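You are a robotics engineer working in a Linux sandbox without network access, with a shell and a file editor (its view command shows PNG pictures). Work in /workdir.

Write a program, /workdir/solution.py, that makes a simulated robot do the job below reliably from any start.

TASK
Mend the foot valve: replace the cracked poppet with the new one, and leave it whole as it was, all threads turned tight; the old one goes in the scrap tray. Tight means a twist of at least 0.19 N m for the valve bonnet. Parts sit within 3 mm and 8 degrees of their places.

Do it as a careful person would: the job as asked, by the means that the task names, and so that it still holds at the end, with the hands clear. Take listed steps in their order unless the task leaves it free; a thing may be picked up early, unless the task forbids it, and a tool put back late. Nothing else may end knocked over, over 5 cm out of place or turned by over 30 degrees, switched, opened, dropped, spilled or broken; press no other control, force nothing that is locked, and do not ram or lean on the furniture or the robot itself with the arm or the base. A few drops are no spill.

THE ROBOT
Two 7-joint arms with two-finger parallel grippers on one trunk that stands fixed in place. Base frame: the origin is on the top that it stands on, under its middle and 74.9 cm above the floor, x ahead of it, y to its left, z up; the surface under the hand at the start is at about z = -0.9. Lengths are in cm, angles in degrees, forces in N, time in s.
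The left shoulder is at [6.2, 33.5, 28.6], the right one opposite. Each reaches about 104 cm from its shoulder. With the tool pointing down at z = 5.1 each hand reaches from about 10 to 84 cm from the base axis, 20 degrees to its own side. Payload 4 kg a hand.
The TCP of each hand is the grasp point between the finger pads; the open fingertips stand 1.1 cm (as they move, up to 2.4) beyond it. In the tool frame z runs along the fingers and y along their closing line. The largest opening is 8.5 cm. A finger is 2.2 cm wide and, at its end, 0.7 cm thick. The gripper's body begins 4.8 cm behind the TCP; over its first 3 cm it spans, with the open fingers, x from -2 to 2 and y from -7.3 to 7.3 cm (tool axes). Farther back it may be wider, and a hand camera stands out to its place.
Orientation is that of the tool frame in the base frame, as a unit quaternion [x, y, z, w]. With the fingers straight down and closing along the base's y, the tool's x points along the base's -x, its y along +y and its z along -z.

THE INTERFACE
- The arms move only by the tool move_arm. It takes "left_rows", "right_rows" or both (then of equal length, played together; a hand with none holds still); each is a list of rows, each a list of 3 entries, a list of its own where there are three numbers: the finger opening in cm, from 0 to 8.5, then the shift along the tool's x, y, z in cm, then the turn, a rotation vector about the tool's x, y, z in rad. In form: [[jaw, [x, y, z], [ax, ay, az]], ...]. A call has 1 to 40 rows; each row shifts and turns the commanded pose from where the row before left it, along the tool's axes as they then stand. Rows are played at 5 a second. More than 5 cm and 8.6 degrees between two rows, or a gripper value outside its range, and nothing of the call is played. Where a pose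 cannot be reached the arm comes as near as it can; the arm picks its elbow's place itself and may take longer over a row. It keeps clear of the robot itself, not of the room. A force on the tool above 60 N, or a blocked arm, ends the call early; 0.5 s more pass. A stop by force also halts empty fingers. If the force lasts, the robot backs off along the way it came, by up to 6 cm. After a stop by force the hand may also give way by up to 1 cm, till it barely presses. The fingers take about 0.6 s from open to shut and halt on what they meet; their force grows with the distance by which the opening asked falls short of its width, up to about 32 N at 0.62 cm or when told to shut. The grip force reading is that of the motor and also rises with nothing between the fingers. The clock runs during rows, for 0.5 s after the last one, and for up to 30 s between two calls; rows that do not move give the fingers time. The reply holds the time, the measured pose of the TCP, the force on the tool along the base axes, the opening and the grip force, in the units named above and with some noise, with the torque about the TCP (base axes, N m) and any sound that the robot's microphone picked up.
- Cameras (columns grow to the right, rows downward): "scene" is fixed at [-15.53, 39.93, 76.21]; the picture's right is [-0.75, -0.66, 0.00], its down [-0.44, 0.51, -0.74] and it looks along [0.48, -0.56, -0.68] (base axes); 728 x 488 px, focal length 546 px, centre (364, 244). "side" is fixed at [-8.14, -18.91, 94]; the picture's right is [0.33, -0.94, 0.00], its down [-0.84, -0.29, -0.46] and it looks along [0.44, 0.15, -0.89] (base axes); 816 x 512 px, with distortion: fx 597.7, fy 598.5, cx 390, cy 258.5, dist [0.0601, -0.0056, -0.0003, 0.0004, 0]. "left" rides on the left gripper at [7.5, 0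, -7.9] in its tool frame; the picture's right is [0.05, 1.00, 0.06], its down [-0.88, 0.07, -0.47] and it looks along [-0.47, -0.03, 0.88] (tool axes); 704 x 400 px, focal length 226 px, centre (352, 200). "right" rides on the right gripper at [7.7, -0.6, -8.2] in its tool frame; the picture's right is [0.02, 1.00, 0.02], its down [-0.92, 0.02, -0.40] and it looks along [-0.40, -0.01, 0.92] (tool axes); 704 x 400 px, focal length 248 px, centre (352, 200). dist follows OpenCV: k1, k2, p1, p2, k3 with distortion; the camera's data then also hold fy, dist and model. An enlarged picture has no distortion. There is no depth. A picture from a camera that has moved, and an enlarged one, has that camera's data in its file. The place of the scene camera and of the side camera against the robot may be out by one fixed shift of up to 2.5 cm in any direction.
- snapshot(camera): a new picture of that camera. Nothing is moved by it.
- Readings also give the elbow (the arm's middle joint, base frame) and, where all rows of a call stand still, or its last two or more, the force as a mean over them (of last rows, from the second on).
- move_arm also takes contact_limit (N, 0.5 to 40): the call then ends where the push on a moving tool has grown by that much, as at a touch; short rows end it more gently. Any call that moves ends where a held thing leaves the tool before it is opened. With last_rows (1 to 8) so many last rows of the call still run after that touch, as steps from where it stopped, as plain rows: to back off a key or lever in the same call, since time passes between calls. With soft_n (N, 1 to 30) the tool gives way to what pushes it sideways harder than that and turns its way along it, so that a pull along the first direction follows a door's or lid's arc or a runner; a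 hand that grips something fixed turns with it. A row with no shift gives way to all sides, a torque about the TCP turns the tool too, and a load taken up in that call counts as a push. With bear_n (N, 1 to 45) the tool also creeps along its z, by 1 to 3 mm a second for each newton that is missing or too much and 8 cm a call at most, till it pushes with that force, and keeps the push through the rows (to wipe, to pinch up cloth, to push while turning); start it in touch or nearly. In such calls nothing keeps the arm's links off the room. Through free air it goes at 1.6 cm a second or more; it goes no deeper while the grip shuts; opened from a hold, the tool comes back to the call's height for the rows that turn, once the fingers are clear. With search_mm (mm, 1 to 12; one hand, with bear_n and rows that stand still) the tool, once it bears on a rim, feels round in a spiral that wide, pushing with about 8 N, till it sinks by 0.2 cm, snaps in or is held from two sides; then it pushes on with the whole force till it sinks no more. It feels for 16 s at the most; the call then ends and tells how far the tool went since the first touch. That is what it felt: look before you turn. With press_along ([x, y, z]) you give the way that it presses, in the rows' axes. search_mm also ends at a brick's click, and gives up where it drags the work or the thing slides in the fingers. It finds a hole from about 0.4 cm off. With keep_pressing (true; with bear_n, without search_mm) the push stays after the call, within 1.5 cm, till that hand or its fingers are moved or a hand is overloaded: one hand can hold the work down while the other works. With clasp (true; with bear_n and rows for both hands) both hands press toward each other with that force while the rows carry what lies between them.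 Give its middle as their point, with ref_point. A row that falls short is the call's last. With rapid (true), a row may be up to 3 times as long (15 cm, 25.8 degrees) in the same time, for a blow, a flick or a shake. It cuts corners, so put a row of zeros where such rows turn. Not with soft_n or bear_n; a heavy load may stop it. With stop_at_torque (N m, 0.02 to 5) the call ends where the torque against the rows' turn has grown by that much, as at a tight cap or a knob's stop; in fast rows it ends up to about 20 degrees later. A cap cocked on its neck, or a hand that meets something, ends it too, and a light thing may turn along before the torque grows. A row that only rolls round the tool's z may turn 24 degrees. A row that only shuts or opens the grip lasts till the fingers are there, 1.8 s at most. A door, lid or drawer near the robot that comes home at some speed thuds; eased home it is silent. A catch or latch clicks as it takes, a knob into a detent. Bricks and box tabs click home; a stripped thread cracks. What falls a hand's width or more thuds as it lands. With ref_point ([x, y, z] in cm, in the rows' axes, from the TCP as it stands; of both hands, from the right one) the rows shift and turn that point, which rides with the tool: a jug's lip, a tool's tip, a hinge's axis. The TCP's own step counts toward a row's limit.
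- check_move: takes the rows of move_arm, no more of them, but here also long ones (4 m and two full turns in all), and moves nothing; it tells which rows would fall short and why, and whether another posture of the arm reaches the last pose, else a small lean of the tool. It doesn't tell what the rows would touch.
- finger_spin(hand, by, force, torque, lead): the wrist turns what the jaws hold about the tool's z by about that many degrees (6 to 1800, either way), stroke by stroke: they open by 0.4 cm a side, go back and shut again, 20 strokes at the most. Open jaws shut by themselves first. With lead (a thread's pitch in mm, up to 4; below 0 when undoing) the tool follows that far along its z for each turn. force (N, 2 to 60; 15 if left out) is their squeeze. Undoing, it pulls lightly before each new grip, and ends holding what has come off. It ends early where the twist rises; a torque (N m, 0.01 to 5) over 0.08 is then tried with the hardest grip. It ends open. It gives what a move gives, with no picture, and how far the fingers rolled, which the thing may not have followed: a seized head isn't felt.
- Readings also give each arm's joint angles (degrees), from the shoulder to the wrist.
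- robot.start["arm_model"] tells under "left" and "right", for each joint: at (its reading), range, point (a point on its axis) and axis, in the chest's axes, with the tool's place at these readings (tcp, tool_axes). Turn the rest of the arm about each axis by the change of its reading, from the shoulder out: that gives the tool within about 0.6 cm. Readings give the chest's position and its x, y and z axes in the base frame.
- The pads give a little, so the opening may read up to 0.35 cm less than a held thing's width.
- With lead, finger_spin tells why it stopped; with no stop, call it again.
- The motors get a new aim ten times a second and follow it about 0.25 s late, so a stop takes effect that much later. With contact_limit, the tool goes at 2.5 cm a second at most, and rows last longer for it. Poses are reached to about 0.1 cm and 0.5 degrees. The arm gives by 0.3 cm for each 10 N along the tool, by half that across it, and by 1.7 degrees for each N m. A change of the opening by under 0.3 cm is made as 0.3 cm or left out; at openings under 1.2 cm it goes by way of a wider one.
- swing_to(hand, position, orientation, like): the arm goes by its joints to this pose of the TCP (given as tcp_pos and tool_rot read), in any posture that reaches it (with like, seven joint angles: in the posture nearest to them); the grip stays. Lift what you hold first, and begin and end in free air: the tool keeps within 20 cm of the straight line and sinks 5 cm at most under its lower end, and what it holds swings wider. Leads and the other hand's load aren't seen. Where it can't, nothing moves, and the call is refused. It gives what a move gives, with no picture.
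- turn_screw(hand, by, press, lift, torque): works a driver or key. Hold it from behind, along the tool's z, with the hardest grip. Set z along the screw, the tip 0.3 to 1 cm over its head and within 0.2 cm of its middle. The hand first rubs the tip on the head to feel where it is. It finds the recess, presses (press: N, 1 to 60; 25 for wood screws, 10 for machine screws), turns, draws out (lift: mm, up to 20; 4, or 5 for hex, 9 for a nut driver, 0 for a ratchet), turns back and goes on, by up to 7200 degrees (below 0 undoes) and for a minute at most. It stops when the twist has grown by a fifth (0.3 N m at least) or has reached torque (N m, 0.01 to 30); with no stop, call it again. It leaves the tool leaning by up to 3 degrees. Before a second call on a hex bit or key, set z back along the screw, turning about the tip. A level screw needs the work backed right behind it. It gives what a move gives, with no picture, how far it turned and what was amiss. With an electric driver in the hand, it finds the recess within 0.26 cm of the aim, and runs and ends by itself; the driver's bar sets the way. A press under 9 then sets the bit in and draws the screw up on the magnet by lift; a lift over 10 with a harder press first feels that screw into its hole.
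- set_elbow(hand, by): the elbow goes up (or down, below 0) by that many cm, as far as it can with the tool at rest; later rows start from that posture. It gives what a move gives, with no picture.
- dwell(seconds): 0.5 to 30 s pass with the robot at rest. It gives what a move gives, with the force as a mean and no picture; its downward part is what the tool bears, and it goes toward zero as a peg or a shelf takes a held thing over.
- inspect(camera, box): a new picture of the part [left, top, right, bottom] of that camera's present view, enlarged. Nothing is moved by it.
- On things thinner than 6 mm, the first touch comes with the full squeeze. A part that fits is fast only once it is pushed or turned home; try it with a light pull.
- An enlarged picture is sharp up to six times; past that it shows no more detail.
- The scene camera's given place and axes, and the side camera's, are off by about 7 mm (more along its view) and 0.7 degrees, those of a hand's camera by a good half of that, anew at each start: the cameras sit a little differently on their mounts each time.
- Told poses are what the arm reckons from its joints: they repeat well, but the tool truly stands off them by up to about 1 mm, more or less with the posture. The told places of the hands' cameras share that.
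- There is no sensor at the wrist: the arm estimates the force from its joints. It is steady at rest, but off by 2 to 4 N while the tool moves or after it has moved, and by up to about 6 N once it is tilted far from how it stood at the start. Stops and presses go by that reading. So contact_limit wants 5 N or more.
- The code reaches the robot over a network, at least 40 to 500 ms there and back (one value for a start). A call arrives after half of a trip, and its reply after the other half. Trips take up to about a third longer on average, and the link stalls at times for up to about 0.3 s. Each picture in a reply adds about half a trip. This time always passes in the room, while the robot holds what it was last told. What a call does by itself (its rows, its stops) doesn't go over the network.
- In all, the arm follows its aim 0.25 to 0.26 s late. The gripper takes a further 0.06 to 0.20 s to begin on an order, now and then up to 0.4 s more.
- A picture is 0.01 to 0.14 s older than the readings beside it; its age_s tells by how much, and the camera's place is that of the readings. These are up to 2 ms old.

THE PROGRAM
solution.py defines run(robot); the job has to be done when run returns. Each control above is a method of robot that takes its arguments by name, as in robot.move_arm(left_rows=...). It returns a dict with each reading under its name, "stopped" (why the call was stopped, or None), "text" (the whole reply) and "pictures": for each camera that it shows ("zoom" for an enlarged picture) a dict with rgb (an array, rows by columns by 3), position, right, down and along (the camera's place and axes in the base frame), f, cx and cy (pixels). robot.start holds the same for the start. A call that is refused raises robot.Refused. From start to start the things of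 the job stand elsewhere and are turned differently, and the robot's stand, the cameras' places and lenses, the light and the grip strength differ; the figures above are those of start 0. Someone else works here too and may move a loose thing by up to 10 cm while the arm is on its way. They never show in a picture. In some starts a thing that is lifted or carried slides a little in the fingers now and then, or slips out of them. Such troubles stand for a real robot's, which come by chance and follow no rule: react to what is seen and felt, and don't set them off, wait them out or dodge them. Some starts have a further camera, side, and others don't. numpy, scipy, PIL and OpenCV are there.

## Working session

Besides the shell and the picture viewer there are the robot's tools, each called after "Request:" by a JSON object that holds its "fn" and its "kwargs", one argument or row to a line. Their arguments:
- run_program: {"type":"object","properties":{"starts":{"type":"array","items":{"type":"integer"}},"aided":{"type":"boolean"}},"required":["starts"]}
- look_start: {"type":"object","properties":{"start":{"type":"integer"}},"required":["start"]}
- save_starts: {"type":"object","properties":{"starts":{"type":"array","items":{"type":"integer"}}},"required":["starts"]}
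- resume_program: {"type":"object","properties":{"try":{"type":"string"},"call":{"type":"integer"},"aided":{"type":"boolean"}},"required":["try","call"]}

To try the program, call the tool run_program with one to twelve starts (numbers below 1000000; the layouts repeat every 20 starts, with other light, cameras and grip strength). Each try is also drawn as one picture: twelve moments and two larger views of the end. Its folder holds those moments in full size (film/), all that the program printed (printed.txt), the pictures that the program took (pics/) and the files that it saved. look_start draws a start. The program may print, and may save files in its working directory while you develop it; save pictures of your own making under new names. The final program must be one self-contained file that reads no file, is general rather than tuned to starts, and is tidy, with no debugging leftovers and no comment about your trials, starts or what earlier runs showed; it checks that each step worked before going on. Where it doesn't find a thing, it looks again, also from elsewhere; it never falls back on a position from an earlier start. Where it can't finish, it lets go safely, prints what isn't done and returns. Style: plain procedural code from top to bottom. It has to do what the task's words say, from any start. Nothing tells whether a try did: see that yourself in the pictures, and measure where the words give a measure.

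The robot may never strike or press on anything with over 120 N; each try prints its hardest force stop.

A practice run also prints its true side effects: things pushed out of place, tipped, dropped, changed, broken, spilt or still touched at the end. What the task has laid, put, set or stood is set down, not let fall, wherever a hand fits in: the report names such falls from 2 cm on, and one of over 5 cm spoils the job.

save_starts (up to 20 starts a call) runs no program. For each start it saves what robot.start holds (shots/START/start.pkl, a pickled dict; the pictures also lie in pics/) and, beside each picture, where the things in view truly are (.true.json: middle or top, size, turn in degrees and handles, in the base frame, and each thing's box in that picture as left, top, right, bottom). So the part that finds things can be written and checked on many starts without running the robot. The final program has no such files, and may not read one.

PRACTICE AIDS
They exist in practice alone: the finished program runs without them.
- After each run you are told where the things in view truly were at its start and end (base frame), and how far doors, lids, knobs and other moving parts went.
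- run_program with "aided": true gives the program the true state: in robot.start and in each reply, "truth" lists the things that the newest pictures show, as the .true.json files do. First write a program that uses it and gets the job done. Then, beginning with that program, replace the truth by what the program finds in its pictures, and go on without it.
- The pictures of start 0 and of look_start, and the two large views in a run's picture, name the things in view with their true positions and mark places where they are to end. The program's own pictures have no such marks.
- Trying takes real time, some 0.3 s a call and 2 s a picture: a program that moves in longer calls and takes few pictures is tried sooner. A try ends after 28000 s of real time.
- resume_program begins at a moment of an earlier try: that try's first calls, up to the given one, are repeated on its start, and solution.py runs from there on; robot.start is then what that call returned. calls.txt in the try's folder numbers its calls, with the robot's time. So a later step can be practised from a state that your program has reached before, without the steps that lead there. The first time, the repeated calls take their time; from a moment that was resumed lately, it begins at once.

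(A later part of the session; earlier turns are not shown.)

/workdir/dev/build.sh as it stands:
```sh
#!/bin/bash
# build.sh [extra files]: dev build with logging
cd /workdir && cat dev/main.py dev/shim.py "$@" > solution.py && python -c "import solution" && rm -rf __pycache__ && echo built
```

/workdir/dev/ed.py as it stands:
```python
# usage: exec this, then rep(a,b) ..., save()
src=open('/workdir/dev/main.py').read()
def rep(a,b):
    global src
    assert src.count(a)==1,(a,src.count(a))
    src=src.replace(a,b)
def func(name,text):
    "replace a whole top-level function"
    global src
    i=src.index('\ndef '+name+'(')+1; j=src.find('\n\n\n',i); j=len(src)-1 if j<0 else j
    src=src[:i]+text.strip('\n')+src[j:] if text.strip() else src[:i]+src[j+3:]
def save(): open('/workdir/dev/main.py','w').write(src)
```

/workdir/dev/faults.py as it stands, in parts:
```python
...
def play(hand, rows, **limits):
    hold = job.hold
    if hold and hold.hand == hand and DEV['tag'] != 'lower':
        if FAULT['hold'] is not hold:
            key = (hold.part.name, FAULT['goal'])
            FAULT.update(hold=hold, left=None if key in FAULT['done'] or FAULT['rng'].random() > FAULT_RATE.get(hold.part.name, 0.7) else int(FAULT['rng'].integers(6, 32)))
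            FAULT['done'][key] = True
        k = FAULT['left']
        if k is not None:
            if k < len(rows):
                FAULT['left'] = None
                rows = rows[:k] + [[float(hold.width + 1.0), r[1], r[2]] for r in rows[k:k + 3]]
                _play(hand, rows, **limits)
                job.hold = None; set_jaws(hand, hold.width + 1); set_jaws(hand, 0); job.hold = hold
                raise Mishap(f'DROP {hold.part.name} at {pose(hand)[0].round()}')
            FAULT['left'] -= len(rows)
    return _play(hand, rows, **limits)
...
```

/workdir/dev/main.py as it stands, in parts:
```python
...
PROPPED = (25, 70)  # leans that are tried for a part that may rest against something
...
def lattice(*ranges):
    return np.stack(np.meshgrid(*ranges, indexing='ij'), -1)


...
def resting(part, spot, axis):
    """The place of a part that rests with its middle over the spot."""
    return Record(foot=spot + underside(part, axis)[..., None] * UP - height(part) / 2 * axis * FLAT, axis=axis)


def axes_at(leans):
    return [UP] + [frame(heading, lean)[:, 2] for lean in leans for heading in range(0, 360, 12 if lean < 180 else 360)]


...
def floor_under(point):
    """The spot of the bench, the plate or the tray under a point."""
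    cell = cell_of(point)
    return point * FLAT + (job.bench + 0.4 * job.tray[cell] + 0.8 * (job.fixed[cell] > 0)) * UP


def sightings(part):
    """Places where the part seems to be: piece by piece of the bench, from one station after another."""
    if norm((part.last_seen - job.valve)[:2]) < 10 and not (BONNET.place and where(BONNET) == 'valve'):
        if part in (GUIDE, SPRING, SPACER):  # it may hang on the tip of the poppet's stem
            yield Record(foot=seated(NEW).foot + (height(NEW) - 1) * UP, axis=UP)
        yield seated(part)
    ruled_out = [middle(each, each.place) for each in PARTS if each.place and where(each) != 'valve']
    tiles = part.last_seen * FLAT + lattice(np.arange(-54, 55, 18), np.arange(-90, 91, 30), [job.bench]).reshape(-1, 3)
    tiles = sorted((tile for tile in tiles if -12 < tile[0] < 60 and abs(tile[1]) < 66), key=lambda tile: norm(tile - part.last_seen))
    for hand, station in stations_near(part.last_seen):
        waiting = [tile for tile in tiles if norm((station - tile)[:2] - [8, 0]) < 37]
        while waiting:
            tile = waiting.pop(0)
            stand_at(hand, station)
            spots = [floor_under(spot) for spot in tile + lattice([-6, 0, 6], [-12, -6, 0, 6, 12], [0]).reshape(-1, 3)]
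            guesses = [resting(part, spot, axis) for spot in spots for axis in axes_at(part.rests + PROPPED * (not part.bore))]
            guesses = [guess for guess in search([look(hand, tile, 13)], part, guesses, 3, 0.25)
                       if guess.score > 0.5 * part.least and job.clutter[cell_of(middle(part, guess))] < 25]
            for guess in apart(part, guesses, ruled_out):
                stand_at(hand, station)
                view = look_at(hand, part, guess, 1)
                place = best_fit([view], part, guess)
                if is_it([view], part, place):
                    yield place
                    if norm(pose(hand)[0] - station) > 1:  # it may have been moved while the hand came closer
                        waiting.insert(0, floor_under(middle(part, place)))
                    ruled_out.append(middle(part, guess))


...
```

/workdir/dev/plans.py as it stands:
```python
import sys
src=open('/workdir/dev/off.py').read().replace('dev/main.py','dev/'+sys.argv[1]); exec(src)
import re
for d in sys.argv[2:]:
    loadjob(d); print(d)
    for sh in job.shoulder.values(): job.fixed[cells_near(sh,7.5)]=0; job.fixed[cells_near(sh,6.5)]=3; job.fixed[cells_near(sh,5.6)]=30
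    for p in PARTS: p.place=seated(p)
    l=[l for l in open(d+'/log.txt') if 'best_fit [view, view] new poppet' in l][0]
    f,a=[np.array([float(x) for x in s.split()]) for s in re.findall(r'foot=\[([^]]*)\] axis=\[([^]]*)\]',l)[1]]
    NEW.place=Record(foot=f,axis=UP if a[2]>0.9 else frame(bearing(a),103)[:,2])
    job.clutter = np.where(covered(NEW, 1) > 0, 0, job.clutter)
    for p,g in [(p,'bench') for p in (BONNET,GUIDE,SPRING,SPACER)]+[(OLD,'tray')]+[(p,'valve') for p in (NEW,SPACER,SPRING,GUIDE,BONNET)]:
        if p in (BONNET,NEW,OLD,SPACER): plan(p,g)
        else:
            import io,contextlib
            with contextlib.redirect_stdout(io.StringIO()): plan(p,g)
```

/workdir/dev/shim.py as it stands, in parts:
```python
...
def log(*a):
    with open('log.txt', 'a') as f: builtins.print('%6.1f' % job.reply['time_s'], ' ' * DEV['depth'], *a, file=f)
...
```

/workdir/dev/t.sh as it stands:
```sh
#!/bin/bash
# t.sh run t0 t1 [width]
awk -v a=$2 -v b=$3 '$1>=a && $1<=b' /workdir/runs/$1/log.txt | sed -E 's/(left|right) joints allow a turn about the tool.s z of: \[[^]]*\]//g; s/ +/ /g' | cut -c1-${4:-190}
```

```bash
cd /workdir && cat > /tmp/e3.py <<'EOF'
exec(open('/workdir/dev/ed.py').read())
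rep('''            spots = [floor_under(spot) for spot in tile + lattice([-6, 0, 6], [-12, -6, 0, 6, 12], [0]).reshape(-1, 3)]
            guesses = [resting(part, spot, axis) for spot in spots for axis in axes_at(part.rests + PROPPED * (not part.bore))]
''','''            spots = tile + lattice([-6, 0, 6], [-12, -6, 0, 6, 12], [0]).reshape(-1, 3)
            guesses = [resting(part, floor_under(spot), axis) for spot in spots[spots[:, 0] > -6]
                       for axis in axes_at(part.rests + PROPPED * (not part.bore))]
''')
save()
EOF
python /tmp/e3.py; sed -i 's/    for p in PARTS: p.place=seated(p)/    job.clutter[:,[0,-1]]=20\n    for p in PARTS: p.place=seated(p)/' dev/plans.py; python dev/plans.py main.py runs/024_start310 runs/015_start110 runs/017_start210 runs/014_start10 2>&1 | cut -c1-170
```

```text
runs/024_start310
  bonnet:left h-45 l0 s0 tcp[21.52  3.43 13.69] (0.2) > h-45 (1.6) [ 27.   -13.5   -0.44] [ 0. -0.  1.]
  spacer:left h-105 l0 s0 tcp[21.52  3.43  7.74] (2.6) > h-105 (4.2) [ 31.5  -21.    -0.44] [ 0. -0.  1.]
  cracked poppet:right h15 l0 s0 tcp[21.52  3.43  9.57] (0.1) > h15 (0.3) [27.   27.   -0.04] [0. 0. 1.]
  new poppet:left h-37 l5.0 s108 tcp[ 4.1  -8.53  2.39] (2.6) > h90 (46.5) [33.   48.44  1.68] [-0.   -0.97 -0.22]
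  new poppet:left h90 l-50.0 s53 tcp[33.   41.79  2.13] (2.4) > h-165 (30.3) [33.   -3.   -0.44] [ 0. -0.  1.]
  new poppet:left h-120 l0 s0 tcp[33.   -3.    6.09] (0.5) > h-120 (0.2) [21.52  3.43  3.04] [ 0. -0.  1.]
  spacer:left h-120 l0 s0 tcp[ 31.5 -21.    2.1] (1.8) > h-135 (2.6) [21.52  3.43  5.2 ] [ 0. -0.  1.]
  bonnet:left h-75 l0 s0 tcp[ 27.  -13.5   8.9] (0.1) > h-75 (0.2) [21.52  3.43  4.36] [ 0. -0.  1.]
runs/015_start110
  bonnet:left h-45 l0 s0 tcp[21.42  3.46 13.77] (0.3) > h-45 (1.7) [ 27.   -13.5   -0.43] [ 0. -0.  1.]
  spacer:left h-120 l0 s0 tcp[21.42  3.46  7.79] (2.3) > h-120 (4.3) [ 31.5  -21.    -0.43] [ 0. -0.  1.]
  cracked poppet:right h15 l0 s0 tcp[21.42  3.46  9.62] (0.1) > h15 (0.5) [27.   26.   -0.03] [0. 0. 1.]
  new poppet:left h-38 l5.0 s108 tcp[ 4.07 -8.47  2.27] (2.4) > h-90 (43.1) [31.5  -4.95  1.71] [-0.    0.97 -0.22]
  new poppet:left h-90 l-55.0 s48 tcp[31.5   1.8   2.04] (2.8) > h-105 (28.4) [33.    7.5  -0.43] [ 0. -0.  1.]
  new poppet:left h-120 l0 s0 tcp[33.    7.5   6.12] (0.6) > h-120 (0.1) [21.42  3.46  3.07] [ 0. -0.  1.]
  spacer:left h-120 l0 s0 tcp[ 31.5  -21.     2.12] (1.8) > h-120 (2.3) [21.42  3.46  5.25] [ 0. -0.  1.]
  bonnet:left h-90 l0 s0 tcp[ 27.   -13.5    8.95] (0.1) > h-90 (0.4) [21.42  3.46  4.4 ] [ 0. -0.  1.]
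runs/017_start210
  bonnet:left h-45 l0 s0 tcp[21.5   3.49 13.73] (0.2) > h-45 (1.6) [ 27.   -13.5   -0.41] [ 0. -0.  1.]
  spacer:left h-105 l0 s0 tcp[21.5   3.49  7.78] (2.7) > h-105 (4.1) [ 31.5  -21.    -0.41] [ 0. -0.  1.]
  cracked poppet:right h15 l0 s0 tcp[21.5   3.49  9.61] (0.1) > h15 (0.4) [27.   26.   -0.01] [0. 0. 1.]
  new poppet:left h-37 l0.0 s103 tcp[ 3.93 -8.44  2.27] (4.8) > h-90 (43.1) [ 31.5  -10.94   1.72] [-0.    0.97 -0.22]
  new poppet:left h-90 l-55.0 s48 tcp[31.5  -4.21  2.06] (2.0) > h-105 (29.1) [33.    7.5  -0.41] [ 0. -0.  1.]
  new poppet:left h-120 l0 s0 tcp[33.    7.5   6.12] (0.4) > h-120 (0.2) [21.5   3.49  3.08] [ 0. -0.  1.]
  spacer:left h-120 l0 s0 tcp[ 31.5  -21.     2.14] (1.7) > h-135 (2.4) [21.5   3.49  5.24] [ 0. -0.  1.]
  bonnet:left h-75 l0 s0 tcp[ 27.   -13.5    8.93] (0.1) > h-75 (0.2) [21.5   3.49  4.39] [ 0. -0.  1.]
runs/014_start10
  bonnet:left h-45 l0 s0 tcp[21.5   3.51 13.72] (0.2) > h-45 (1.7) [ 27.   -13.5   -0.42] [ 0. -0.  1.]
  spacer:left h-120 l0 s0 tcp[21.5   3.51  7.77] (2.4) > h-120 (4.3) [ 31.5  -21.    -0.42] [ 0. -0.  1.]
  cracked poppet:right h15 l0 s0 tcp[21.5   3.51  9.59] (0.1) > h15 (0.4) [27.   27.   -0.02] [0. 0. 1.]
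  new poppet:left h-38 l5.0 s108 tcp[ 4.13 -8.45  2.51] (2.2) > h90 (46.4) [33.   49.94  1.71] [-0.   -0.97 -0.22]
  new poppet:left h90 l-50.0 s53 tcp[33.   43.29  2.15] (2.3) > h-165 (29.9) [33.   -3.   -0.42] [ 0. -0.  1.]
  new poppet:left h-135 l0 s0 tcp[33.   -3.    6.11] (0.5) > h-135 (0.2) [21.5   3.51  3.06] [ 0. -0.  1.]
  spacer:left h-120 l0 s0 tcp[ 31.5  -21.     2.13] (1.8) > h-120 (2.4) [21.5   3.51  5.23] [ 0. -0.  1.]
  bonnet:left h-90 l0 s0 tcp[ 27.   -13.5    8.92] (0.1) > h-90 (0.3) [21.5   3.51  4.38] [ 0. -0.  1.]
```

```bash
cd /workdir && dev/build.sh
```

```text
built
```

Request:
{"fn": "run_program", "kwargs": {
  "starts": [314,303,304,307,308,311,317,318,319,330,329,326]
}}

```text
start 314: the program ran to its end; ended at 769 s after 389 calls; force stops 0; side effects: none; picture: runs/025_start314/film.png
truly, at the start (base frame, cm): new poppet middle [12.4, -26.7, 2.7], turned -165.0 degrees; stem guide middle [25.4, -3.8, 8.9], turned -94.0 degrees; valve bonnet middle [25.4, -3.8, 8.9], turned -94.0 degrees; scrap tray top [27.6, 20.4, -0.3], turned -100.0 degrees; leaflet middle [50.6, -2.2, 12.5], turned -89.0 degrees; scrap tray middle [27.6, 20.4, 0.8], turned -100.0 degrees; check valve carton middle [58.2, 37.3, 5.6], turned -57.0 degrees; poppet block middle [19.8, -18.5, 0.3], turned -75.0 degrees
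truly, at the end (base frame, cm): 
766 The valve is mended.

start 303: the program ran to its end; ended at 896 s after 427 calls; force stops 0; side effects: none; picture: runs/025_start303/film.png
truly, at the start (base frame, cm): new poppet middle [20.2, -11.1, 3.4], turned 72.0 degrees; stem guide middle [29.0, -8.7, 9.6], turned -96.0 degrees; valve bonnet middle [29.0, -8.7, 9.7], turned -96.0 degrees; scrap tray top [22.1, 10.0, 0.3], turned -95.0 degrees; leaflet middle [56.7, -14.9, 12.3], turned -92.0 degrees; poppet block middle [34.3, -33.7, 1.0], turned -121.0 degrees; float arm carton middle [55.2, -54.5, 6.1], turned -62.0 degrees; check valve carton middle [65.6, 28.3, 6.1], turned -143.0 degrees
truly, at the end (base frame, cm): new poppet middle [29.0, -8.6, 6.9], turned 73.0 degrees; stem guide middle [28.9, -8.7, 9.6], turned 59.0 degrees; valve bonnet middle [29.0, -8.7, 9.7], turned 68.0 degrees; cracked poppet middle [22.0, 10.0, 3.8], turned -79.0 degrees; scrap tray top [22.1, 10.0, 0.3], turned -95.0 degrees; coupling carton middle [31.2, -71.8, 6.1], turned -92.0 degrees; poppet block middle [34.3, -33.7, 1.0], turned -121.0 degrees; float arm carton middle [55.2, -54.5, 6.1], turned -62.0 degrees; suction hose coil middle [43.3, 51.9, 3.3], turned -108.0 degrees
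482 Trying again: the cracked poppet has slipped out of the fingers
892 The valve is mended.

start 304: the program ran to its end; ended at 1383 s after 528 calls; force stops 0; side effects: none; picture: runs/025_start304/film.png
truly, at the start (base frame, cm): new poppet middle [33.1, -16.7, 2.5], turned 139.0 degrees; stem guide middle [23.9, -9.4, 8.5], turned -93.0 degrees; valve bonnet middle [23.9, -9.4, 8.5], turned -93.0 degrees; scrap tray top [23.8, 13.5, -0.5], turned -134.0 degrees; poppet block middle [19.2, -30.3, 2.4], turned -121.0 degrees; float arm carton middle [50.7, -54.8, 9.3], turned -100.0 degrees; leaflet middle [56.1, -14.4, 11.4], turned -102.0 degrees; check valve carton middle [57.4, 33.2, 7.5], turned -63.0 degrees
truly, at the end (base frame, cm): new poppet middle [24.0, -9.5, 5.9], turned 140.0 degrees; stem guide middle [23.9, -9.5, 8.5], turned -98.0 degrees; valve bonnet middle [23.9, -9.4, 8.5], turned 67.0 degrees; cracked poppet middle [24.0, 14.1, 2.9], turned -93.0 degrees; scrap tray top [23.8, 13.5, -0.5], turned -134.0 degrees; float arm carton middle [50.7, -54.8, 9.3], turned -100.0 degrees; coupling carton middle [28.5, -70.6, 9.3], turned -128.0 degrees; check valve carton middle [57.4, 33.2, 7.5], turned -63.0 degrees; poppet block middle [19.2, -30.3, 2.4], turned -121.0 degrees; suction hose coil middle [36.6, 51.3, 2.8], turned -86.0 degrees
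1378 The valve is mended.

start 307: the program ran to its end; ended at 871 s after 448 calls; force stops 0; side effects: none; picture: runs/025_start307/film.png
truly, at the start (base frame, cm): new poppet middle [12.8, -20.5, 2.8], turned 47.0 degrees; stem guide middle [20.9, 2.6, 9.0], turned -84.0 degrees; valve bonnet middle [20.9, 2.6, 9.0], turned -84.0 degrees; scrap tray top [29.4, 24.1, -0.3], turned -90.0 degrees; leaflet middle [53.9, 11.3, 12.5], turned -90.0 degrees; check valve carton middle [50.8, 45.7, 5.7], turned -94.0 degrees; scrap tray middle [29.4, 24.1, 0.9], turned -90.0 degrees; poppet block middle [25.6, -15.9, 0.4], turned -99.0 degrees
truly, at the end (base frame, cm): new poppet middle [20.9, 2.5, 6.3], turned 46.0 degrees; valve bonnet middle [20.9, 2.6, 9.0], turned -60.0 degrees; cracked poppet middle [30.0, 23.0, 3.2], turned -84.0 degrees; scrap tray top [29.4, 24.1, -0.3], turned -90.0 degrees; coupling carton middle [35.9, -56.8, 5.7], turned -48.0 degrees; check valve carton middle [50.8, 45.7, 5.7], turned -94.0 degrees; leaflet middle [53.9, 11.3, 12.5], turned -90.0 degrees; scrap tray middle [29.4, 24.1, 0.9], turned -90.0 degrees
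609 Trying again: the bonnet isn't where it was
869 The valve is mended.

start 308: the program ran to its end; ended at 930 s after 425 calls; force stops 0; side effects: none; picture: runs/025_start308/film.png
truly, at the start (base frame, cm): new poppet middle [33.4, -9.6, 2.5], turned 78.0 degrees; stem guide middle [24.4, -10.7, 8.4], turned -90.0 degrees; valve bonnet middle [24.4, -10.7, 8.4], turned -90.0 degrees; cracked poppet middle [24.4, -10.7, 5.8], turned -90.0 degrees; scrap tray top [21.4, 12.3, -0.5], turned -52.0 degrees; leaflet middle [50.3, -14.5, 12.3], turned -85.0 degrees; float arm carton middle [56.1, -53.5, 5.6], turned -115.0 degrees; check valve carton middle [53.2, 22.7, 5.6], turned -80.0 degrees; poppet block middle [33.0, -19.6, 2.4], turned -95.0 degrees; coupling carton middle [38.4, -70.1, 5.6], turned -118.0 degrees
truly, at the end (base frame, cm): new poppet middle [24.4, -10.7, 5.8], turned 77.0 degrees; stem guide middle [24.4, -10.7, 8.4], turned -90.0 degrees; valve bonnet middle [24.4, -10.7, 8.4], turned 29.0 degrees; cracked poppet middle [20.9, 12.1, 2.9], turned -90.0 degrees; scrap tray top [21.4, 12.3, -0.5], turned -52.0 degrees; check valve carton middle [53.2, 22.7, 5.6], turned -80.0 degrees; coupling carton middle [38.4, -70.1, 5.6], turned -118.0 degrees; float arm carton middle [56.1, -53.5, 5.6], turned -115.0 degrees
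491 Trying again: the new poppet has slipped out of the fingers
926 The valve is mended.

start 311: the program ran to its end; ended at 890 s after 391 calls; force stops 0; side effects: none; picture: runs/025_start311/film.png
truly, at the start (base frame, cm): new poppet middle [33.4, -25.3, 2.7], turned -119.0 degrees; stem guide middle [25.3, -9.5, 9.0], turned -97.0 degrees; valve bonnet middle [25.3, -9.5, 9.0], turned -97.0 degrees; scrap tray top [28.9, 12.6, -0.5], turned -74.0 degrees; leaflet middle [52.3, -9.8, 13.3], turned -90.0 degrees; check valve carton middle [61.9, 27.3, 9.5], turned -109.0 degrees; scrap tray middle [28.9, 12.6, 0.5], turned -74.0 degrees; poppet block middle [23.6, -25.4, 0.2], turned -116.0 degrees
truly, at the end (base frame, cm): 
885 The valve is mended.

start 317: the program ran to its end; ended at 809 s after 383 calls; force stops 0; side effects: none; picture: runs/025_start317/film.png
truly, at the start (base frame, cm): 
truly, at the end (base frame, cm): new poppet middle [23.4, 5.8, 5.9], turned -72.0 degrees; valve bonnet middle [23.4, 5.8, 8.5], turned -102.0 degrees; cracked poppet middle [22.1, 27.0, 2.9], turned -84.0 degrees; scrap tray top [21.4, 26.0, -0.5], turned -76.0 degrees; coupling carton middle [44.7, -58.4, 4.9], turned -89.0 degrees; leaflet middle [47.4, 14.0, 11.4], turned -83.0 degrees; check valve carton middle [49.1, 53.1, 8.2], turned 171.0 degrees
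806 The valve is mended.

start 318: the program ran to its end; ended at 839 s after 415 calls; force stops 0; side effects: none; picture: runs/025_start318/film.png
truly, at the start (base frame, cm): new poppet middle [11.2, -17.3, 2.7], turned 72.0 degrees; valve bonnet middle [26.4, -6.8, 8.6], turned -85.0 degrees; scrap tray top [20.0, 16.2, -0.3], turned -107.0 degrees; leaflet middle [57.4, -7.5, 13.4], turned -78.0 degrees; check valve carton middle [50.2, 31.7, 5.6], turned 100.0 degrees; poppet block middle [37.4, -18.5, 0.4], turned -173.0 degrees
truly, at the end (base frame, cm): new poppet middle [26.4, -6.7, 6.0], turned 77.0 degrees; valve bonnet middle [26.4, -6.8, 8.6], turned -112.0 degrees; cracked poppet middle [21.0, 15.8, 3.1], turned -85.0 degrees; scrap tray top [20.0, 16.2, -0.3], turned -107.0 degrees; check valve carton middle [50.2, 31.7, 5.6], turned 100.0 degrees; coupling carton middle [44.3, -66.2, 8.7], turned 114.0 degrees
836 The valve is mended.

start 319: the program ran to its end; ended at 831 s after 377 calls; force stops 0; side effects: none; picture: runs/025_start319/film.png
truly, at the start (base frame, cm): new poppet middle [22.5, -15.1, 2.7], turned -39.0 degrees; valve bonnet middle [27.2, -3.5, 9.0], turned -85.0 degrees; scrap tray top [19.1, 14.2, -0.5], turned -72.0 degrees; leaflet middle [62.7, -1.1, 13.3], turned -85.0 degrees; check valve carton middle [50.5, 42.0, 10.6], turned -133.0 degrees; poppet block middle [46.0, -16.2, 0.2], turned -53.0 degrees; float arm carton middle [58.4, -39.4, 5.1], turned -64.0 degrees; scrap tray middle [19.1, 14.2, 0.7], turned -72.0 degrees
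truly, at the end (base frame, cm): new poppet middle [27.1, -3.4, 6.2], turned -30.0 degrees; valve bonnet middle [27.2, -3.5, 9.0], turned -50.0 degrees; cracked poppet middle [19.1, 13.9, 3.1], turned -87.0 degrees; scrap tray top [19.1, 14.2, -0.5], turned -72.0 degrees; check valve carton middle [50.5, 42.0, 10.6], turned -133.0 degrees; coupling carton middle [37.8, -66.9, 5.1], turned -112.0 degrees
827 The valve is mended.

start 330: the program ran to its end; ended at 993 s after 442 calls; force stops 0; side effects: none; picture: runs/025_start330/film.png
truly, at the start (base frame, cm): 
truly, at the end (base frame, cm): 
654 Trying again: the spring isn't where it was
990 The valve is mended.

start 329: the program ran to its end; ended at 913 s after 374 calls; force stops 0; side effects: none; picture: runs/025_start329/film.png
truly, at the start (base frame, cm): new poppet middle [23.9, -22.9, 2.9], turned -103.0 degrees; stem guide middle [15.2, -26.3, 9.1], turned -94.0 degrees; valve bonnet middle [15.2, -26.3, 9.1], turned -94.0 degrees; cracked poppet middle [15.2, -26.3, 6.4], turned -94.0 degrees; scrap tray top [20.2, -5.0, -0.2], turned -93.0 degrees; leaflet middle [46.3, -28.0, 13.0], turned -87.0 degrees; check valve carton middle [49.4, 14.8, 5.5], turned -152.0 degrees; float arm carton middle [46.5, -67.8, 5.5], turned -104.0 degrees; poppet block middle [26.2, -37.9, 2.8], turned -80.0 degrees
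truly, at the end (base frame, cm): new poppet middle [15.2, -26.3, 6.4], turned -104.0 degrees; stem guide middle [15.1, -26.3, 9.1], turned -75.0 degrees; valve bonnet middle [15.2, -26.3, 9.1], turned -80.0 degrees; cracked poppet middle [21.1, -5.1, 3.3], turned -95.0 degrees; scrap tray top [20.2, -5.0, -0.2], turned -93.0 degrees; leaflet middle [46.3, -28.0, 13.0], turned -87.0 degrees; suction hose coil middle [31.7, 34.3, 2.8], turned 31.0 degrees; poppet block middle [26.2, -37.9, 2.8], turned -80.0 degrees
910 The valve is mended.

start 326: the program ran to its end; ended at 819 s after 377 calls; force stops 0; side effects: none; picture: runs/025_start326/film.png
truly, at the start (base frame, cm): new poppet middle [4.6, 10.6, 2.8], turned 45.0 degrees; stem guide middle [14.3, 4.2, 8.8], turned -87.0 degrees; valve bonnet middle [14.3, 4.2, 8.8], turned -87.0 degrees; cracked poppet middle [14.3, 4.2, 6.1], turned -87.0 degrees; scrap tray top [28.0, 24.5, -0.2], turned -92.0 degrees; check valve carton middle [46.0, 45.4, 5.3], turned -116.0 degrees; leaflet middle [48.0, 4.5, 11.7], turned -78.0 degrees; suction hose coil middle [18.3, 69.2, 3.0], turned -62.0 degrees; scrap tray middle [28.0, 24.5, 0.9], turned -92.0 degrees; poppet block middle [21.4, -12.9, 0.4], turned -123.0 degrees
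truly, at the end (base frame, cm): new poppet middle [14.3, 4.1, 6.1], turned 47.0 degrees; stem guide middle [14.3, 4.2, 8.8], turned -73.0 degrees; valve bonnet middle [14.3, 4.2, 8.8], turned -32.0 degrees; cracked poppet middle [30.0, 22.9, 3.2], turned -78.0 degrees; scrap tray top [28.0, 24.5, -0.2], turned -92.0 degrees; coupling carton middle [25.7, -57.5, 5.3], turned -138.0 degrees; float arm carton middle [45.1, -32.7, 5.3], turned -104.0 degrees; check valve carton middle [46.0, 45.4, 5.3], turned -116.0 degrees; scrap tray middle [28.0, 24.5, 0.9], turned -92.0 degrees; leaflet middle [48.0, 4.5, 11.7], turned -78.0 degrees
816 The valve is mended.
```

```bash
cd /workdir; cp dev/main.py dev/main_025.py; cat > dev/ph.sh <<'EOF'
#!/bin/bash
for d in "$@"; do echo "== $d"; grep -E "^ *[0-9.]+  > " $d/log.txt | cut -c1-40 | awk '{ if (p!="" && $1-t>45) printf "%s(%d+%d) | ", p, t, $1-t; p=$3" "$4; t=$1}'; echo; done
EOF
chmod +x dev/ph.sh; dev/ph.sh runs/025_* | paste - -
```

```text
== runs/025_start303	hunt new(93+97) | pick_up bonnet(190+152) | tighten (706+173) | 
== runs/025_start304	pick_up bonnet(138+195) | tighten (700+388) | tighten (1088+274) | 
== runs/025_start307	hunt new(82+99) | pick_up bonnet(181+144) | tighten (680+180) | 
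== runs/025_start308	pick_up bonnet(130+191) | tighten (713+201) | 
== runs/025_start311	pick_up bonnet(133+171) | tighten (663+209) | 
== runs/025_start314	hunt new(83+60) | pick_up bonnet(143+134) | tighten (592+168) | 
== runs/025_start317	pick_up bonnet(108+151) | tighten (611+186) | 
== runs/025_start318	pick_up bonnet(125+159) | tighten (627+197) | 
== runs/025_start319	pick_up bonnet(130+148) | tighten (638+180) | 
== runs/025_start326	pick_up bonnet(119+159) | tighten (619+189) | 
== runs/025_start329	pick_up bonnet(128+157) | tighten (654+238) | 
== runs/025_start330	hunt new(91+45) | pick_up bonnet(136+172) | tighten (801+181) | 
```

```bash
cd /workdir && dev/t.sh 025_start304 675 725 220 | cut -c1-220; dev/t.sh 025_start304 725 1400 400 | grep -E "fing|refine bonnet|> " | sed -E 's/j \[[^]]*\]//; s/The fingers rolled/rolled/' | cut -c1-200
```

```text
 677.4 > put_down valve
 677.4 . move r 9 [23.82, -9.46, 21.82] h60/l-0 F [1.3, 0.4, -3.0] Mz 0.14 o 3.0 j [28, 6, -26, 118, 3, 55, 4] ez 70
 680.8 > lower hold(right h60 l0 s0 tcp[34.2 2.92 8.19] foot[ 0. 0. -9.08]) {cost=0.26 tcp=[23.84 -9.55 12.8 ] turn=h60/l-0 place={foot=[23.85 -9.54 3.72] axis=[0. 0. 1.]}}
 680.8 . move r 1 [23.84, -9.6, 21.81] h60/l0 F [1.4, 0.2, -4.1] Mz 0.2 o 3.0 j [28, 6, -25, 118, 3, 55, 3] ez 70
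 682.0 . move r 40 6 [23.83, -9.63, 15.82] h60/l0 F [0.2, -1.0, -2.6] Mz 0.15 o 3.0 j [30, 12, -25, 125, 7, 43, -1] ez 69
 690.9 . move r 27 6 [23.85, -9.69, 13.75] h60/l0 F [0.0, 0.0, -4.5] Mz 0.02 o 3.0 j [32, 15, -24, 127, 10, 38, -3] ez 69 stopped in row 15 (right hand): TOUCH
 694.9 . move r 14 6 [23.88, -9.49, 13.65] h60/l0 F [1.0, 0.1, -3.6] Mz 0.1 o 3.0 j [32, 15, -24, 127, 10, 38, -3] ez 69 stopped in row 4 (right hand): TOUCH
 696.7 = lower -> True cpu 0.0 
 696.7 . move r 1 [23.9, -9.59, 13.67] h60/l0 F [-0.4, 0.4, 0.9] Mz 0.11 o 4.36 j [32, 15, -24, 127, 10, 38, -3] ez 69
 698.2 . move r 4 [23.83, -9.57, 17.47] h60/l-0 F [0.4, -0.7, -1.5] Mz -0.03 o 4.36 j [30, 10, -25, 123, 6, 46, 0] ez 70
 700.0 look w039_put_down.pkl [23.88 -9.49 9.21]
 700.0 refine bonnet 1 {foot=[24.02 -9.28 4.09] axis=[0. 0. 1.] score=0.81} moved [-0.06 -0.09 -0.29]
 700.0 = locate right bonnet {foot=[23.88 -9.49 4.37] axis=[0. 0. 1.]} 1.20 -> {foot=[24.02 -9.28 4.09] axis=[0. 0. 1.] score=0.81} cpu 0.1 
 700.0 > tighten
 700.0 = best_hold bonnet valve -> hold(right h60 l0 s0 tcp[24.02 -9.28 13.2 ] foot[ 0. 0. -9.11]) cpu 0.3 strain 0.2
 700.0 . move r 3 [23.97, -9.27, 17.06] h60/l0 F [0.9, -0.4, 0.5] Mz 0.19 o 4.36 j [30, 12, -25, 123, 7, 46, -1] ez 69
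 703.3 look w040_tighten.pkl [24.02 -9.28 8.92]
 703.3 refine bonnet 1 {foot=[23.98 -9.33 3.96] axis=[0. 0. 1.] score=0.86} moved [-0.04 -0.05 -0.13]
 703.3 = locate right bonnet {foot=[24.02 -9.28 4.09] axis=[0. 0. 1.] score=0.81} 1.20 -> {foot=[23.98 -9.33 3.96] axis=[0. 0. 1.] score=0.86} cpu 0.1 
 703.3 . move r 12 7 [24.02, -9.27, 13.1] h60/l0 F [-1.5, 1.2, 2.3] Mz 0.19 o 4.36 j [32, 17, -24, 127, 11, 37, -4] ez 68
 707.4 . move r 6 [23.88, -9.61, 13.26] h105/l-0 F [1.4, 0.1, 0.3] Mz -0.1 o 4.36 j [23, 18, -35, 127, 17, 38, 33] ez 68
 709.6 . fing r 0 [23.86, -9.56, 13.24] h15/l-0 F [0.7, 0.0, 0.9] Mz 0.06 o 4.6 j [41, 15, -13, 128, 5, 36, -44] ez 69 fingers rolled: 90.0 strokes: 2
 717.5 . move r 1 [23.85, -9.56, 13.33] h15/l-0 F [0.1, -0.8, -0.4] Mz 0.1 o 4.28 j [41, 15, -13, 128, 5, 37, -44] ez 69
 719.1 . move r 12 [23.85, -9.53, 13.17] h105/l0 F [1.3, 0.3, -0.6] Mz -0.18 o 4.28 j [23, 18, -35, 127, 17, 38, 33] ez 68
 722.5 . fing r 0 [23.85, -9.51, 13.19] h15/l0 F [-0.7, 1.4, -1.5] Mz 0.21 o 4.68 j [41, 15, -13, 128, 5, 37, -43] ez 69 fingers rolled: 90.0 strokes: 2
 735.7 . fing r 0 [23.9, -9.53, 13.18] h15/l-0 F [0.4, -0.6, -0.2] Mz 0.12 o 4.6  ez 69 fingers rolled: 90.0 strokes: 2
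 748.5 . fing r 0 [23.9, -9.53, 13.24] h15/l-0 F [0.6, -0.7, 0.8] Mz -0.02 o 4.68  ez 69 fingers rolled: 90.0 strokes: 2
 761.4 . fing r 0 [23.9, -9.54, 13.22] h15/l0 F [-0.4, 0.4, -0.4] Mz 0.07 o 4.56  ez 69 fingers rolled: 90.0 strokes: 2
 774.3 . fing r 0 [23.9, -9.5, 13.21] h15/l-0 F [0.4, -0.1, -1.3] Mz 0.05 o 4.36  ez 69 fingers rolled: 90.0 strokes: 2
 786.6 . fing r 0 [23.9, -9.5, 13.27] h15/l0 F [0.9, 0.7, -1.6] Mz -0.05 o 4.36  ez 69 fingers rolled: 90.0 strokes: 2
 799.0 . fing r 0 [23.87, -9.58, 13.31] h15/l-0 F [0.5, 0.1, -1.3] Mz -0.14 o 4.36  ez 69 fingers rolled: 90.0 strokes: 2
 811.4 . fing r 0 [23.86, -9.57, 13.17] h15/l-0 F [-0.7, -0.6, -0.4] Mz 0.1 o 4.28  ez 69 fingers rolled: 90.0 strokes: 2
 823.8 . fing r 0 [23.89, -9.54, 13.22] h15/l-0 F [1.6, -0.4, -0.1] Mz 0.07 o 4.36  ez 69 fingers rolled: 90.0 strokes: 2
 836.1 . fing r 0 [23.88, -9.56, 13.3] h15/l0 F [-0.1, -1.0, -0.5] Mz -0.06 o 4.28  ez 69 fingers rolled: 90.0 strokes: 2
 848.4 . fing r 0 [23.92, -9.55, 13.19] h15/l0 F [0.9, -0.6, -1.5] Mz -0.03 o 4.36  ez 69 fingers rolled: 90.0 strokes: 2
 860.8 . fing r 0 [23.83, -9.6, 13.2] h15/l-0 F [0.3, 0.9, -0.8] Mz 0.0 o 4.36  ez 69 fingers rolled: 90.0 strokes: 2
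 873.1 . fing r 0 [23.94, -9.55, 13.22] h15/l-0 F [-0.4, 0.2, -0.8] Mz 0.0 o 4.36  ez 69 fingers rolled: 90.0 strokes: 2
 885.5 . fing r 0 [23.9, -9.55, 13.3] h15/l0 F [-0.3, -0.5, -0.9] Mz 0.02 o 4.36  ez 69 fingers rolled: 90.0 strokes: 2
 897.9 . fing r 0 [23.91, -9.55, 13.21] h15/l0 F [0.6, -0.4, -1.0] Mz -0.02 o 4.36  ez 69 fingers rolled: 90.0 strokes: 2
 910.2 . fing r 0 [23.87, -9.56, 13.12] h15/l-0 F [0.3, 1.0, 0.0] Mz 0.12 o 4.36  ez 69 fingers rolled: 90.0 strokes: 2
 922.6 . fing r 0 [23.85, -9.59, 13.23] h15/l0 F [-1.7, 0.6, -0.3] Mz -0.12 o 4.36  ez 69 fingers rolled: 90.0 strokes: 2
 935.0 . fing r 0 [23.87, -9.51, 13.24] h15/l-0 F [-0.4, 1.3, 0.2] Mz 0.05 o 4.36  ez 69 fingers rolled: 90.0 strokes: 2
 947.3 . fing r 0 [23.82, -9.54, 13.23] h15/l0 F [1.2, 0.6, 0.6] Mz 0.01 o 4.36  ez 69 fingers rolled: 90.0 strokes: 2
 959.7 . fing r 0 [23.89, -9.57, 13.37] h15/l0 F [1.6, -1.1, -0.6] Mz 0.0 o 4.36  ez 69 fingers rolled: 90.0 strokes: 2
 972.3 . fing r 0 [23.88, -9.54, 13.24] h15/l-0 F [0.0, 0.7, -0.6] Mz 0.01 o 4.36  ez 69 fingers rolled: 90.0 strokes: 2
 984.7 . fing r 0 [23.87, -9.54, 13.23] h15/l0 F [0.0, -0.4, -1.8] Mz -0.13 o 4.36  ez 69 fingers rolled: 90.0 strokes: 2
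 997.1 . fing r 0 [23.84, -9.57, 13.18] h15/l-0 F [1.7, -0.1, -0.8] Mz 0.1 o 4.28  ez 69 fingers rolled: 90.0 strokes: 2
1009.0 > close_views bonnet {foot=[23.85 -9.54 3.72] axis=[0. 0. 1.]}
1016.5 = close_views -> [view, view] cpu 0.5 
1016.5 refine bonnet 2 {foot=[23.86 -9.52 3.58] axis=[0. 0. 1.] score=0.85} moved [ 0.02 0.02 -0.14]
1016.5 > pick_up bonnet bench
1016.5 = best_hold bonnet bench -> hold(right h45 l0 s0 tcp[23.86 -9.52 12.69] foot[ 0. 0. -9.11]) cpu 0.6 strain 0.3
1022.1 refine bonnet 1 {foot=[23.92 -9.48 3.66] axis=[0. 0. 1.] score=0.88} moved [0.05 0.05 0.08]
1022.1 = locate right bonnet {foot=[23.86 -9.52 3.58] axis=[0. 0. 1.] score=0.85} 1.20 -> {foot=[23.92 -9.48 3.66] axis=[0. 0. 1.] score=0.88} cpu 0.1 
1026.2 > unscrew hold(right h45 l0 s0 tcp[23.92 -9.48 12.77] foot[ 0. 0. -9.11])
1064.2 > put_down bench
1073.0 > lower hold(right h45 l0 s0 tcp[23.92 -9.48 12.77] foot[ 0. 0. -9.11]) {cost=2.30 tcp=[34.5 3. 8.2] turn=h45/l-0 place={foot=[34.5 3. -0.91] axis=[0. 0. 1.]}}
1084.8 = lower -> True cpu 0.0 
1088.9 refine bonnet 1 {foot=[34.53 3.09 -0.91] axis=[0. 0. 1.] score=0.89} moved [ 0.02 -0.02 0.01]
1088.9 = locate right bonnet {foot=[34.51 3.01 -0.91] axis=[0. 0. 1.]} 1.20 -> {foot=[34.53 3.09 -0.91] axis=[0. 0. 1.] score=0.89} cpu 0.1 
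1088.9 = tighten -> False cpu 2.7 
1088.9 > tighten
1088.9 > pick_up bonnet valve
1088.9 = best_hold bonnet valve -> hold(right h45 l0 s0 tcp[34.53 3.09 8.2 ] foot[ 0. 0. -9.11]) cpu 0.8 strain 0.0
1094.5 refine bonnet 1 {foot=[34.54 3.12 -0.9 ] axis=[0. 0. 1.] score=0.89} moved [0.01 0.03 0.01]
1094.5 = locate right bonnet {foot=[34.53 3.09 -0.91] axis=[0. 0. 1.] score=0.89} 1.20 -> {foot=[34.54 3.12 -0.9 ] axis=[0. 0. 1.] score=0.89} cpu 0.1 
1107.5 > put_down valve
1111.1 > lower hold(right h45 l0 s0 tcp[34.54 3.12 8.21] foot[ 0.01 0. -9.05]) {cost=0.27 tcp=[23.84 -9.55 12.77] turn=h45/l-0 place={foot=[23.85 -9.54 3.72] axis=[0. 0. 1.]}}
1126.1 = lower -> True cpu 0.0 
1129.4 refine bonnet 1 {foot=[23.96 -9.46 4.45] axis=[0. 0. 1.] score=0.88} moved [0.08 0.03 0.08]
1129.4 = locate right bonnet {foot=[23.98 -9.48 4.37] axis=[0. 0. 1.]} 1.20 -> {foot=[23.96 -9.46 4.45] axis=[0. 0. 1.] score=0.88} cpu 0.1 
1129.4 = best_hold bonnet valve -> hold(right h45 l0 s0 tcp[23.96 -9.46 13.56] foot[ 0. 0. -9.11]) cpu 0.4 strain 0.1
1132.9 refine bonnet 1 {foot=[23.97 -9.46 4.48] axis=[0. 0. 1.] score=0.88} moved [ 0.01 -0.01 0.03]
1132.9 = locate right bonnet {foot=[23.96 -9.46 4.45] axis=[0. 0. 1.] score=0.88} 1.20 -> {foot=[23.97 -9.46 4.48] axis=[0. 0. 1.] score=0.88} cpu 0.1 
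1142.6 . fing r 0 [23.83, -9.55, 13.22] h0/l-0 F [0.4, 1.1, 0.0] Mz 0.04 o 4.52  ez 69 fingers rolled: 90.0 strokes: 2
1155.5 . fing r 0 [23.91, -9.51, 13.18] h-0/l-0 F [-0.1, 0.8, 0.2] Mz 0.04 o 4.52  ez 69 fingers rolled: 90.0 strokes: 2
1168.3 . fing r 0 [23.88, -9.53, 13.17] h-0/l-0 F [-0.3, 0.4, -1.2] Mz 0.16 o 4.52  ez 69 fingers rolled: 90.0 strokes: 2
1181.2 . fing r 0 [23.91, -9.52, 13.17] h0/l0 F [0.8, 0.5, -0.8] Mz 0.07 o 4.52  ez 69 fingers rolled: 90.0 strokes: 2
1194.1 . fing r 0 [23.92, -9.52, 13.27] h-0/l-0 F [-0.7, 0.5, 0.6] Mz 0.03 o 4.52  ez 69 fingers rolled: 90.0 strokes: 2
1206.4 . fing r 0 [23.86, -9.52, 13.25] h0/l0 F [-0.1, 1.4, 0.4] Mz -0.09 o 4.52  ez 69 fingers rolled: 90.0 strokes: 2
1218.8 . fing r 0 [23.93, -9.52, 13.25] h-0/l0 F [0.9, -0.1, 0.1] Mz 0.09 o 4.52  ez 69 fingers rolled: 90.0 strokes: 2
1231.7 . fing r 0 [23.9, -9.51, 13.14] h0/l-0 F [-1.0, 1.2, 0.0] Mz -0.01 o 4.52  ez 69 fingers rolled: 90.0 strokes: 2
1244.0 . fing r 0 [23.89, -9.54, 13.22] h-0/l-0 F [1.3, 0.9, 1.6] Mz 0.07 o 4.52  ez 69 fingers rolled: 90.0 strokes: 2
1256.4 . fing r 0 [23.87, -9.54, 13.2] h0/l-0 F [1.0, -1.0, 0.9] Mz 0.16 o 4.52  ez 69 fingers rolled: 90.0 strokes: 2
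1268.8 . fing r 0 [23.9, -9.55, 13.18] h-0/l0 F [-0.2, 0.5, -1.3] Mz 0.08 o 4.52  ez 69 fingers rolled: 90.0 strokes: 2
1281.1 . fing r 0 [23.9, -9.52, 13.16] h0/l0 F [-0.8, 0.6, 0.6] Mz 0.12 o 4.52  ez 69 fingers rolled: 90.0 strokes: 2
1293.8 . fing r 0 [23.87, -9.54, 13.16] h0/l-0 F [0.6, 0.4, 0.8] Mz -0.04 o 4.52  ez 69 fingers rolled: 90.0 strokes: 2
1306.2 . fing r 0 [23.94, -9.44, 13.27] h60/l-0 F [-0.1, -0.4, 1.2] Mz 0.0 o 4.56  ez 69 fingers rolled: 90.0 strokes: 2
1324.7 . fing r 0 [23.9, -9.52, 13.26] h86/l-0 F [-1.7, 0.3, -0.5] Mz 0.04 o 4.52  ez 68 fingers rolled: 2.0 strokes: 2 stopped: the twist at the wrist rose to the torque asked for
1339.4 . fing r 0 [23.91, -9.48, 13.27] h89/l-0 F [0.3, 0.6, 1.8] Mz 0.02 o 4.36  ez 68 fingers rolled: 1.0 strokes: 2 stopped: the twist at the wrist rose to the torque asked for
1355.8 > close_views bonnet {foot=[23.85 -9.54 3.72] axis=[0. 0. 1.]}
1363.3 = close_views -> [view, view] cpu 0.5 
1363.3 refine bonnet 2 {foot=[23.9 -9.52 3.56] axis=[0. 0. 1.] score=0.85} moved [ 0.06 0.02 -0.16]
1363.3 = tighten -> True cpu 3.1 
1363.3 > check_scrap
1377.9 = locate left cracked poppet {foot=[23.95 14.1 -0.53] axis=[0. 0. 1.] score=0.69} 1.20 -> {foot=[24. 14.02 -0.53] axis=[0. 0. 1.] score=0.64} cpu 0.1 
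1377.9 = check_scrap -> True cpu 0.5 
1377.9 > hands_clear
1377.9 > back_off
1382.6 = hands_clear -> True cpu 0.3 
```

```bash
cd /workdir && dev/t.sh 025_start304 1026 1064 400 | sed -E 's/j \[[^]]*\]//' | cut -c1-150; grep -h "heard" runs/02[45]_*/log.txt | sed -E 's/j \[[^]]*\]//'| cut -c1-170; for d in runs/02[45]_* runs/015_*; do echo -n "${d:5} "; grep "fing " $d/log.txt | sed -E 's/.*rolled: ([-0-9]+).*strokes: ([0-9]+)(.*)/\1\3/; s/ stopped.*rose to the torque.*/T/' | tr '\n' ' ' | cut -c1-120; echo; done | grep -v "^$"
```

```text
1026.2 > unscrew hold(right h45 l0 s0 tcp[23.92 -9.48 12.77] foot[ 0. 0. -9.11])
1026.2 . move r 6 [23.88, -9.5, 12.79] h-0/l-0 F [0.3, 0.7, -1.1] Mz -0.07 o 4.36  ez 69
1028.3 . move r 1 [23.9, -9.48, 12.79] h-0/l-0 F [0.2, -0.4, -0.5] Mz 0.02 o 3.0  ez 69
1029.7 . move r 12 [23.87, -9.47, 12.74] h90/l0 F [-0.3, -0.5, -0.7] Mz 0.04 o 2.96  ez 68
1033.8 . move r 7 12 [23.91, -9.47, 13.25] h90/l0 F [-0.6, 0.2, -2.6] Mz -0.11 o 2.92  ez 68 stopped in row 7 (right hand): TOUCH
1036.0 . move r 1 [23.9, -9.49, 13.14] h90/l0 F [0.3, 0.6, 0.0] Mz -0.08 o 4.0  ez 68
1038.1 . move r 12 [23.93, -9.45, 12.8] h-0/l0 F [1.1, 0.4, -0.8] Mz 0.06 o 4.0  ez 69
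1041.5 . move r 1 [23.92, -9.5, 12.79] h-0/l0 F [0.4, -0.7, -2.0] Mz -0.01 o 2.92  ez 69
1043.0 . move r 12 [23.89, -9.46, 12.87] h90/l-0 F [-0.3, 1.4, 1.1] Mz -0.04 o 3.0  ez 68
1046.4 . move r 7 12 [23.89, -9.46, 12.86] h90/l-0 F [-0.8, 0.5, -1.3] Mz 0.06 o 3.0  ez 68 stopped in row 4 (right hand): TOUCH
1048.2 . move r 1 [23.89, -9.46, 12.86] h90/l-0 F [-0.6, 0.6, -1.3] Mz 0.06 o 3.96  ez 68
1049.5 . move r 12 [23.92, -9.46, 12.9] h0/l0 F [1.1, 0.7, -0.3] Mz -0.12 o 3.96  ez 69
1052.9 . move r 1 [23.89, -9.51, 12.91] h0/l0 F [2.6, 0.6, 0.2] Mz -0.04 o 3.0  ez 69
1054.4 . move r 12 [23.93, -9.5, 12.91] h90/l0 F [-0.4, 2.7, 0.3] Mz 0.03 o 3.0  ez 68
1057.8 . move r 7 12 [23.9, -9.48, 13.82] h90/l0 F [0.1, -0.1, -5.5] Mz -0.16 o 3.0  ez 68
1060.1 . move r 7 14 [23.85, -9.51, 16.87] h90/l-0 F [1.3, 0.4, -6.5] Mz -0.25 o 3.0  ez 69
1062.5 . move r 4 [23.92, -9.42, 21.78] h90/l-0 F [2.2, -0.3, -5.6] Mz -0.19 o 3.0  ez 70
 556.6   . move l 31  [21.93, -25.99, 26.35] h-75/l-0 F [0.4, -1.2, 0.3] Mz -0.04 o 0.0  ez 58 left joints allow a turn about the tool's z of: [190.0, -190.0] heard: thud
024_start300 90 90 90 90 90 90 90 90 90 90 90 2T 2T 
024_start301 90 90 90 90 90 90 90 90 90 90 90 18T 22T 
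024_start302 90 90 90 90 90 90 90 90 90 90 90 90 90 63T 1T 
024_start305 90 90 90 90 90 90 90 90 90 90 90 31T 0T 
024_start306 90 90 90 90 90 90 90 90 90 90 90 78T 1T 
024_start309 90 90 90 90 90 90 90 90 90 90 90 21T 32T 
024_start310 90 90 90 90 90 90 90 90 90 90 90 11T 1T 
024_start312 90 90 90 90 90 90 90 90 90 90 90 63T 0T 
024_start313 90 90 90 90 90 90 90 90 90 90 59T 2T 
024_start314 
024_start315 90 90 90 90 90 90 90 90 90 90 21T 22T 
024_start316 90 90 90 90 90 90 90 90 90 90 90 90 90 62T 0T 
025_start303 90 90 90 90 90 90 90 90 90 90 63T 1T 
025_start304 90 90 90 90 90 90 90 90 90 90 90 90 90 90 90 90 90 90 90 90 90 90 90 90 90 90 90 90 90 90 90 90 90 90 90 90 90 90 2T 1T 
025_start307 90 90 90 90 90 90 90 90 90 90 90 90 11T 21T 
025_start308 90 90 90 90 90 90 90 90 90 90 90 90 90 2T 11T 
025_start311 90 90 90 90 90 90 90 90 90 90 90 90 90 11T 17T 
025_start314 90 90 90 90 90 90 90 90 90 90 90 12T 22T 
025_start317 90 90 90 90 90 90 90 90 90 90 90 90 62T 0T 
025_start318 90 90 90 90 90 90 90 90 90 90 90 90 90 41T 2T 
025_start319 90 90 90 90 90 90 90 90 90 90 90 22T 21T 
025_start326 90 90 90 90 90 90 90 90 90 90 90 90 22T 22T 
025_start329 90 90 90 90 90 90 90 90 90 90 90 60T 1T 
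025_start330 90 90 90 90 90 90 90 90 90 90 90 11T 22T 
015_start101 90 90 90 90 90 90 90 90 90 90 63T 22T 
015_start103 90 90 90 90 90 90 90 90 90 90 63T 2T 
015_start104 90 90 90 90 90 90 90 90 90 90 90 90 90 90 1T 0T 
015_start107 90 90 90 90 90 90 90 90 90 90 90 62T 0T 
015_start108 90 90 90 90 90 90 90 90 90 90 90 90 89 1T 11T 
015_start110 90 90 90 90 90 90 90 90 90 90 90 11T 22T 
015_start111 90 90 90 90 90 90 90 90 90 90 90 90 90 11T 12T 
015_start114 90 90 90 90 90 90 90 90 90 90 63T 2T 
015_start115 90 90 90 90 90 90 90 90 90 90 42T 12T 
015_start117 90 90 90 90 90 90 90 90 90 90 90 90 90 22T 22T 
015_start118 90 90 90 90 90 90 90 90 90 90 90 90 90 31T 1T 
015_start119 90 90 90 90 90 90 90 90 90 90 90 12T 12T 
```

```bash
cd /workdir; sed -i 's/FAULT_RATE.get(hold.part.name, 0.7)/FAULT_RATE.get(hold.part.name, 0.5)/' dev/faults.py; dev/build.sh dev/faults.py
```

```text
built
```

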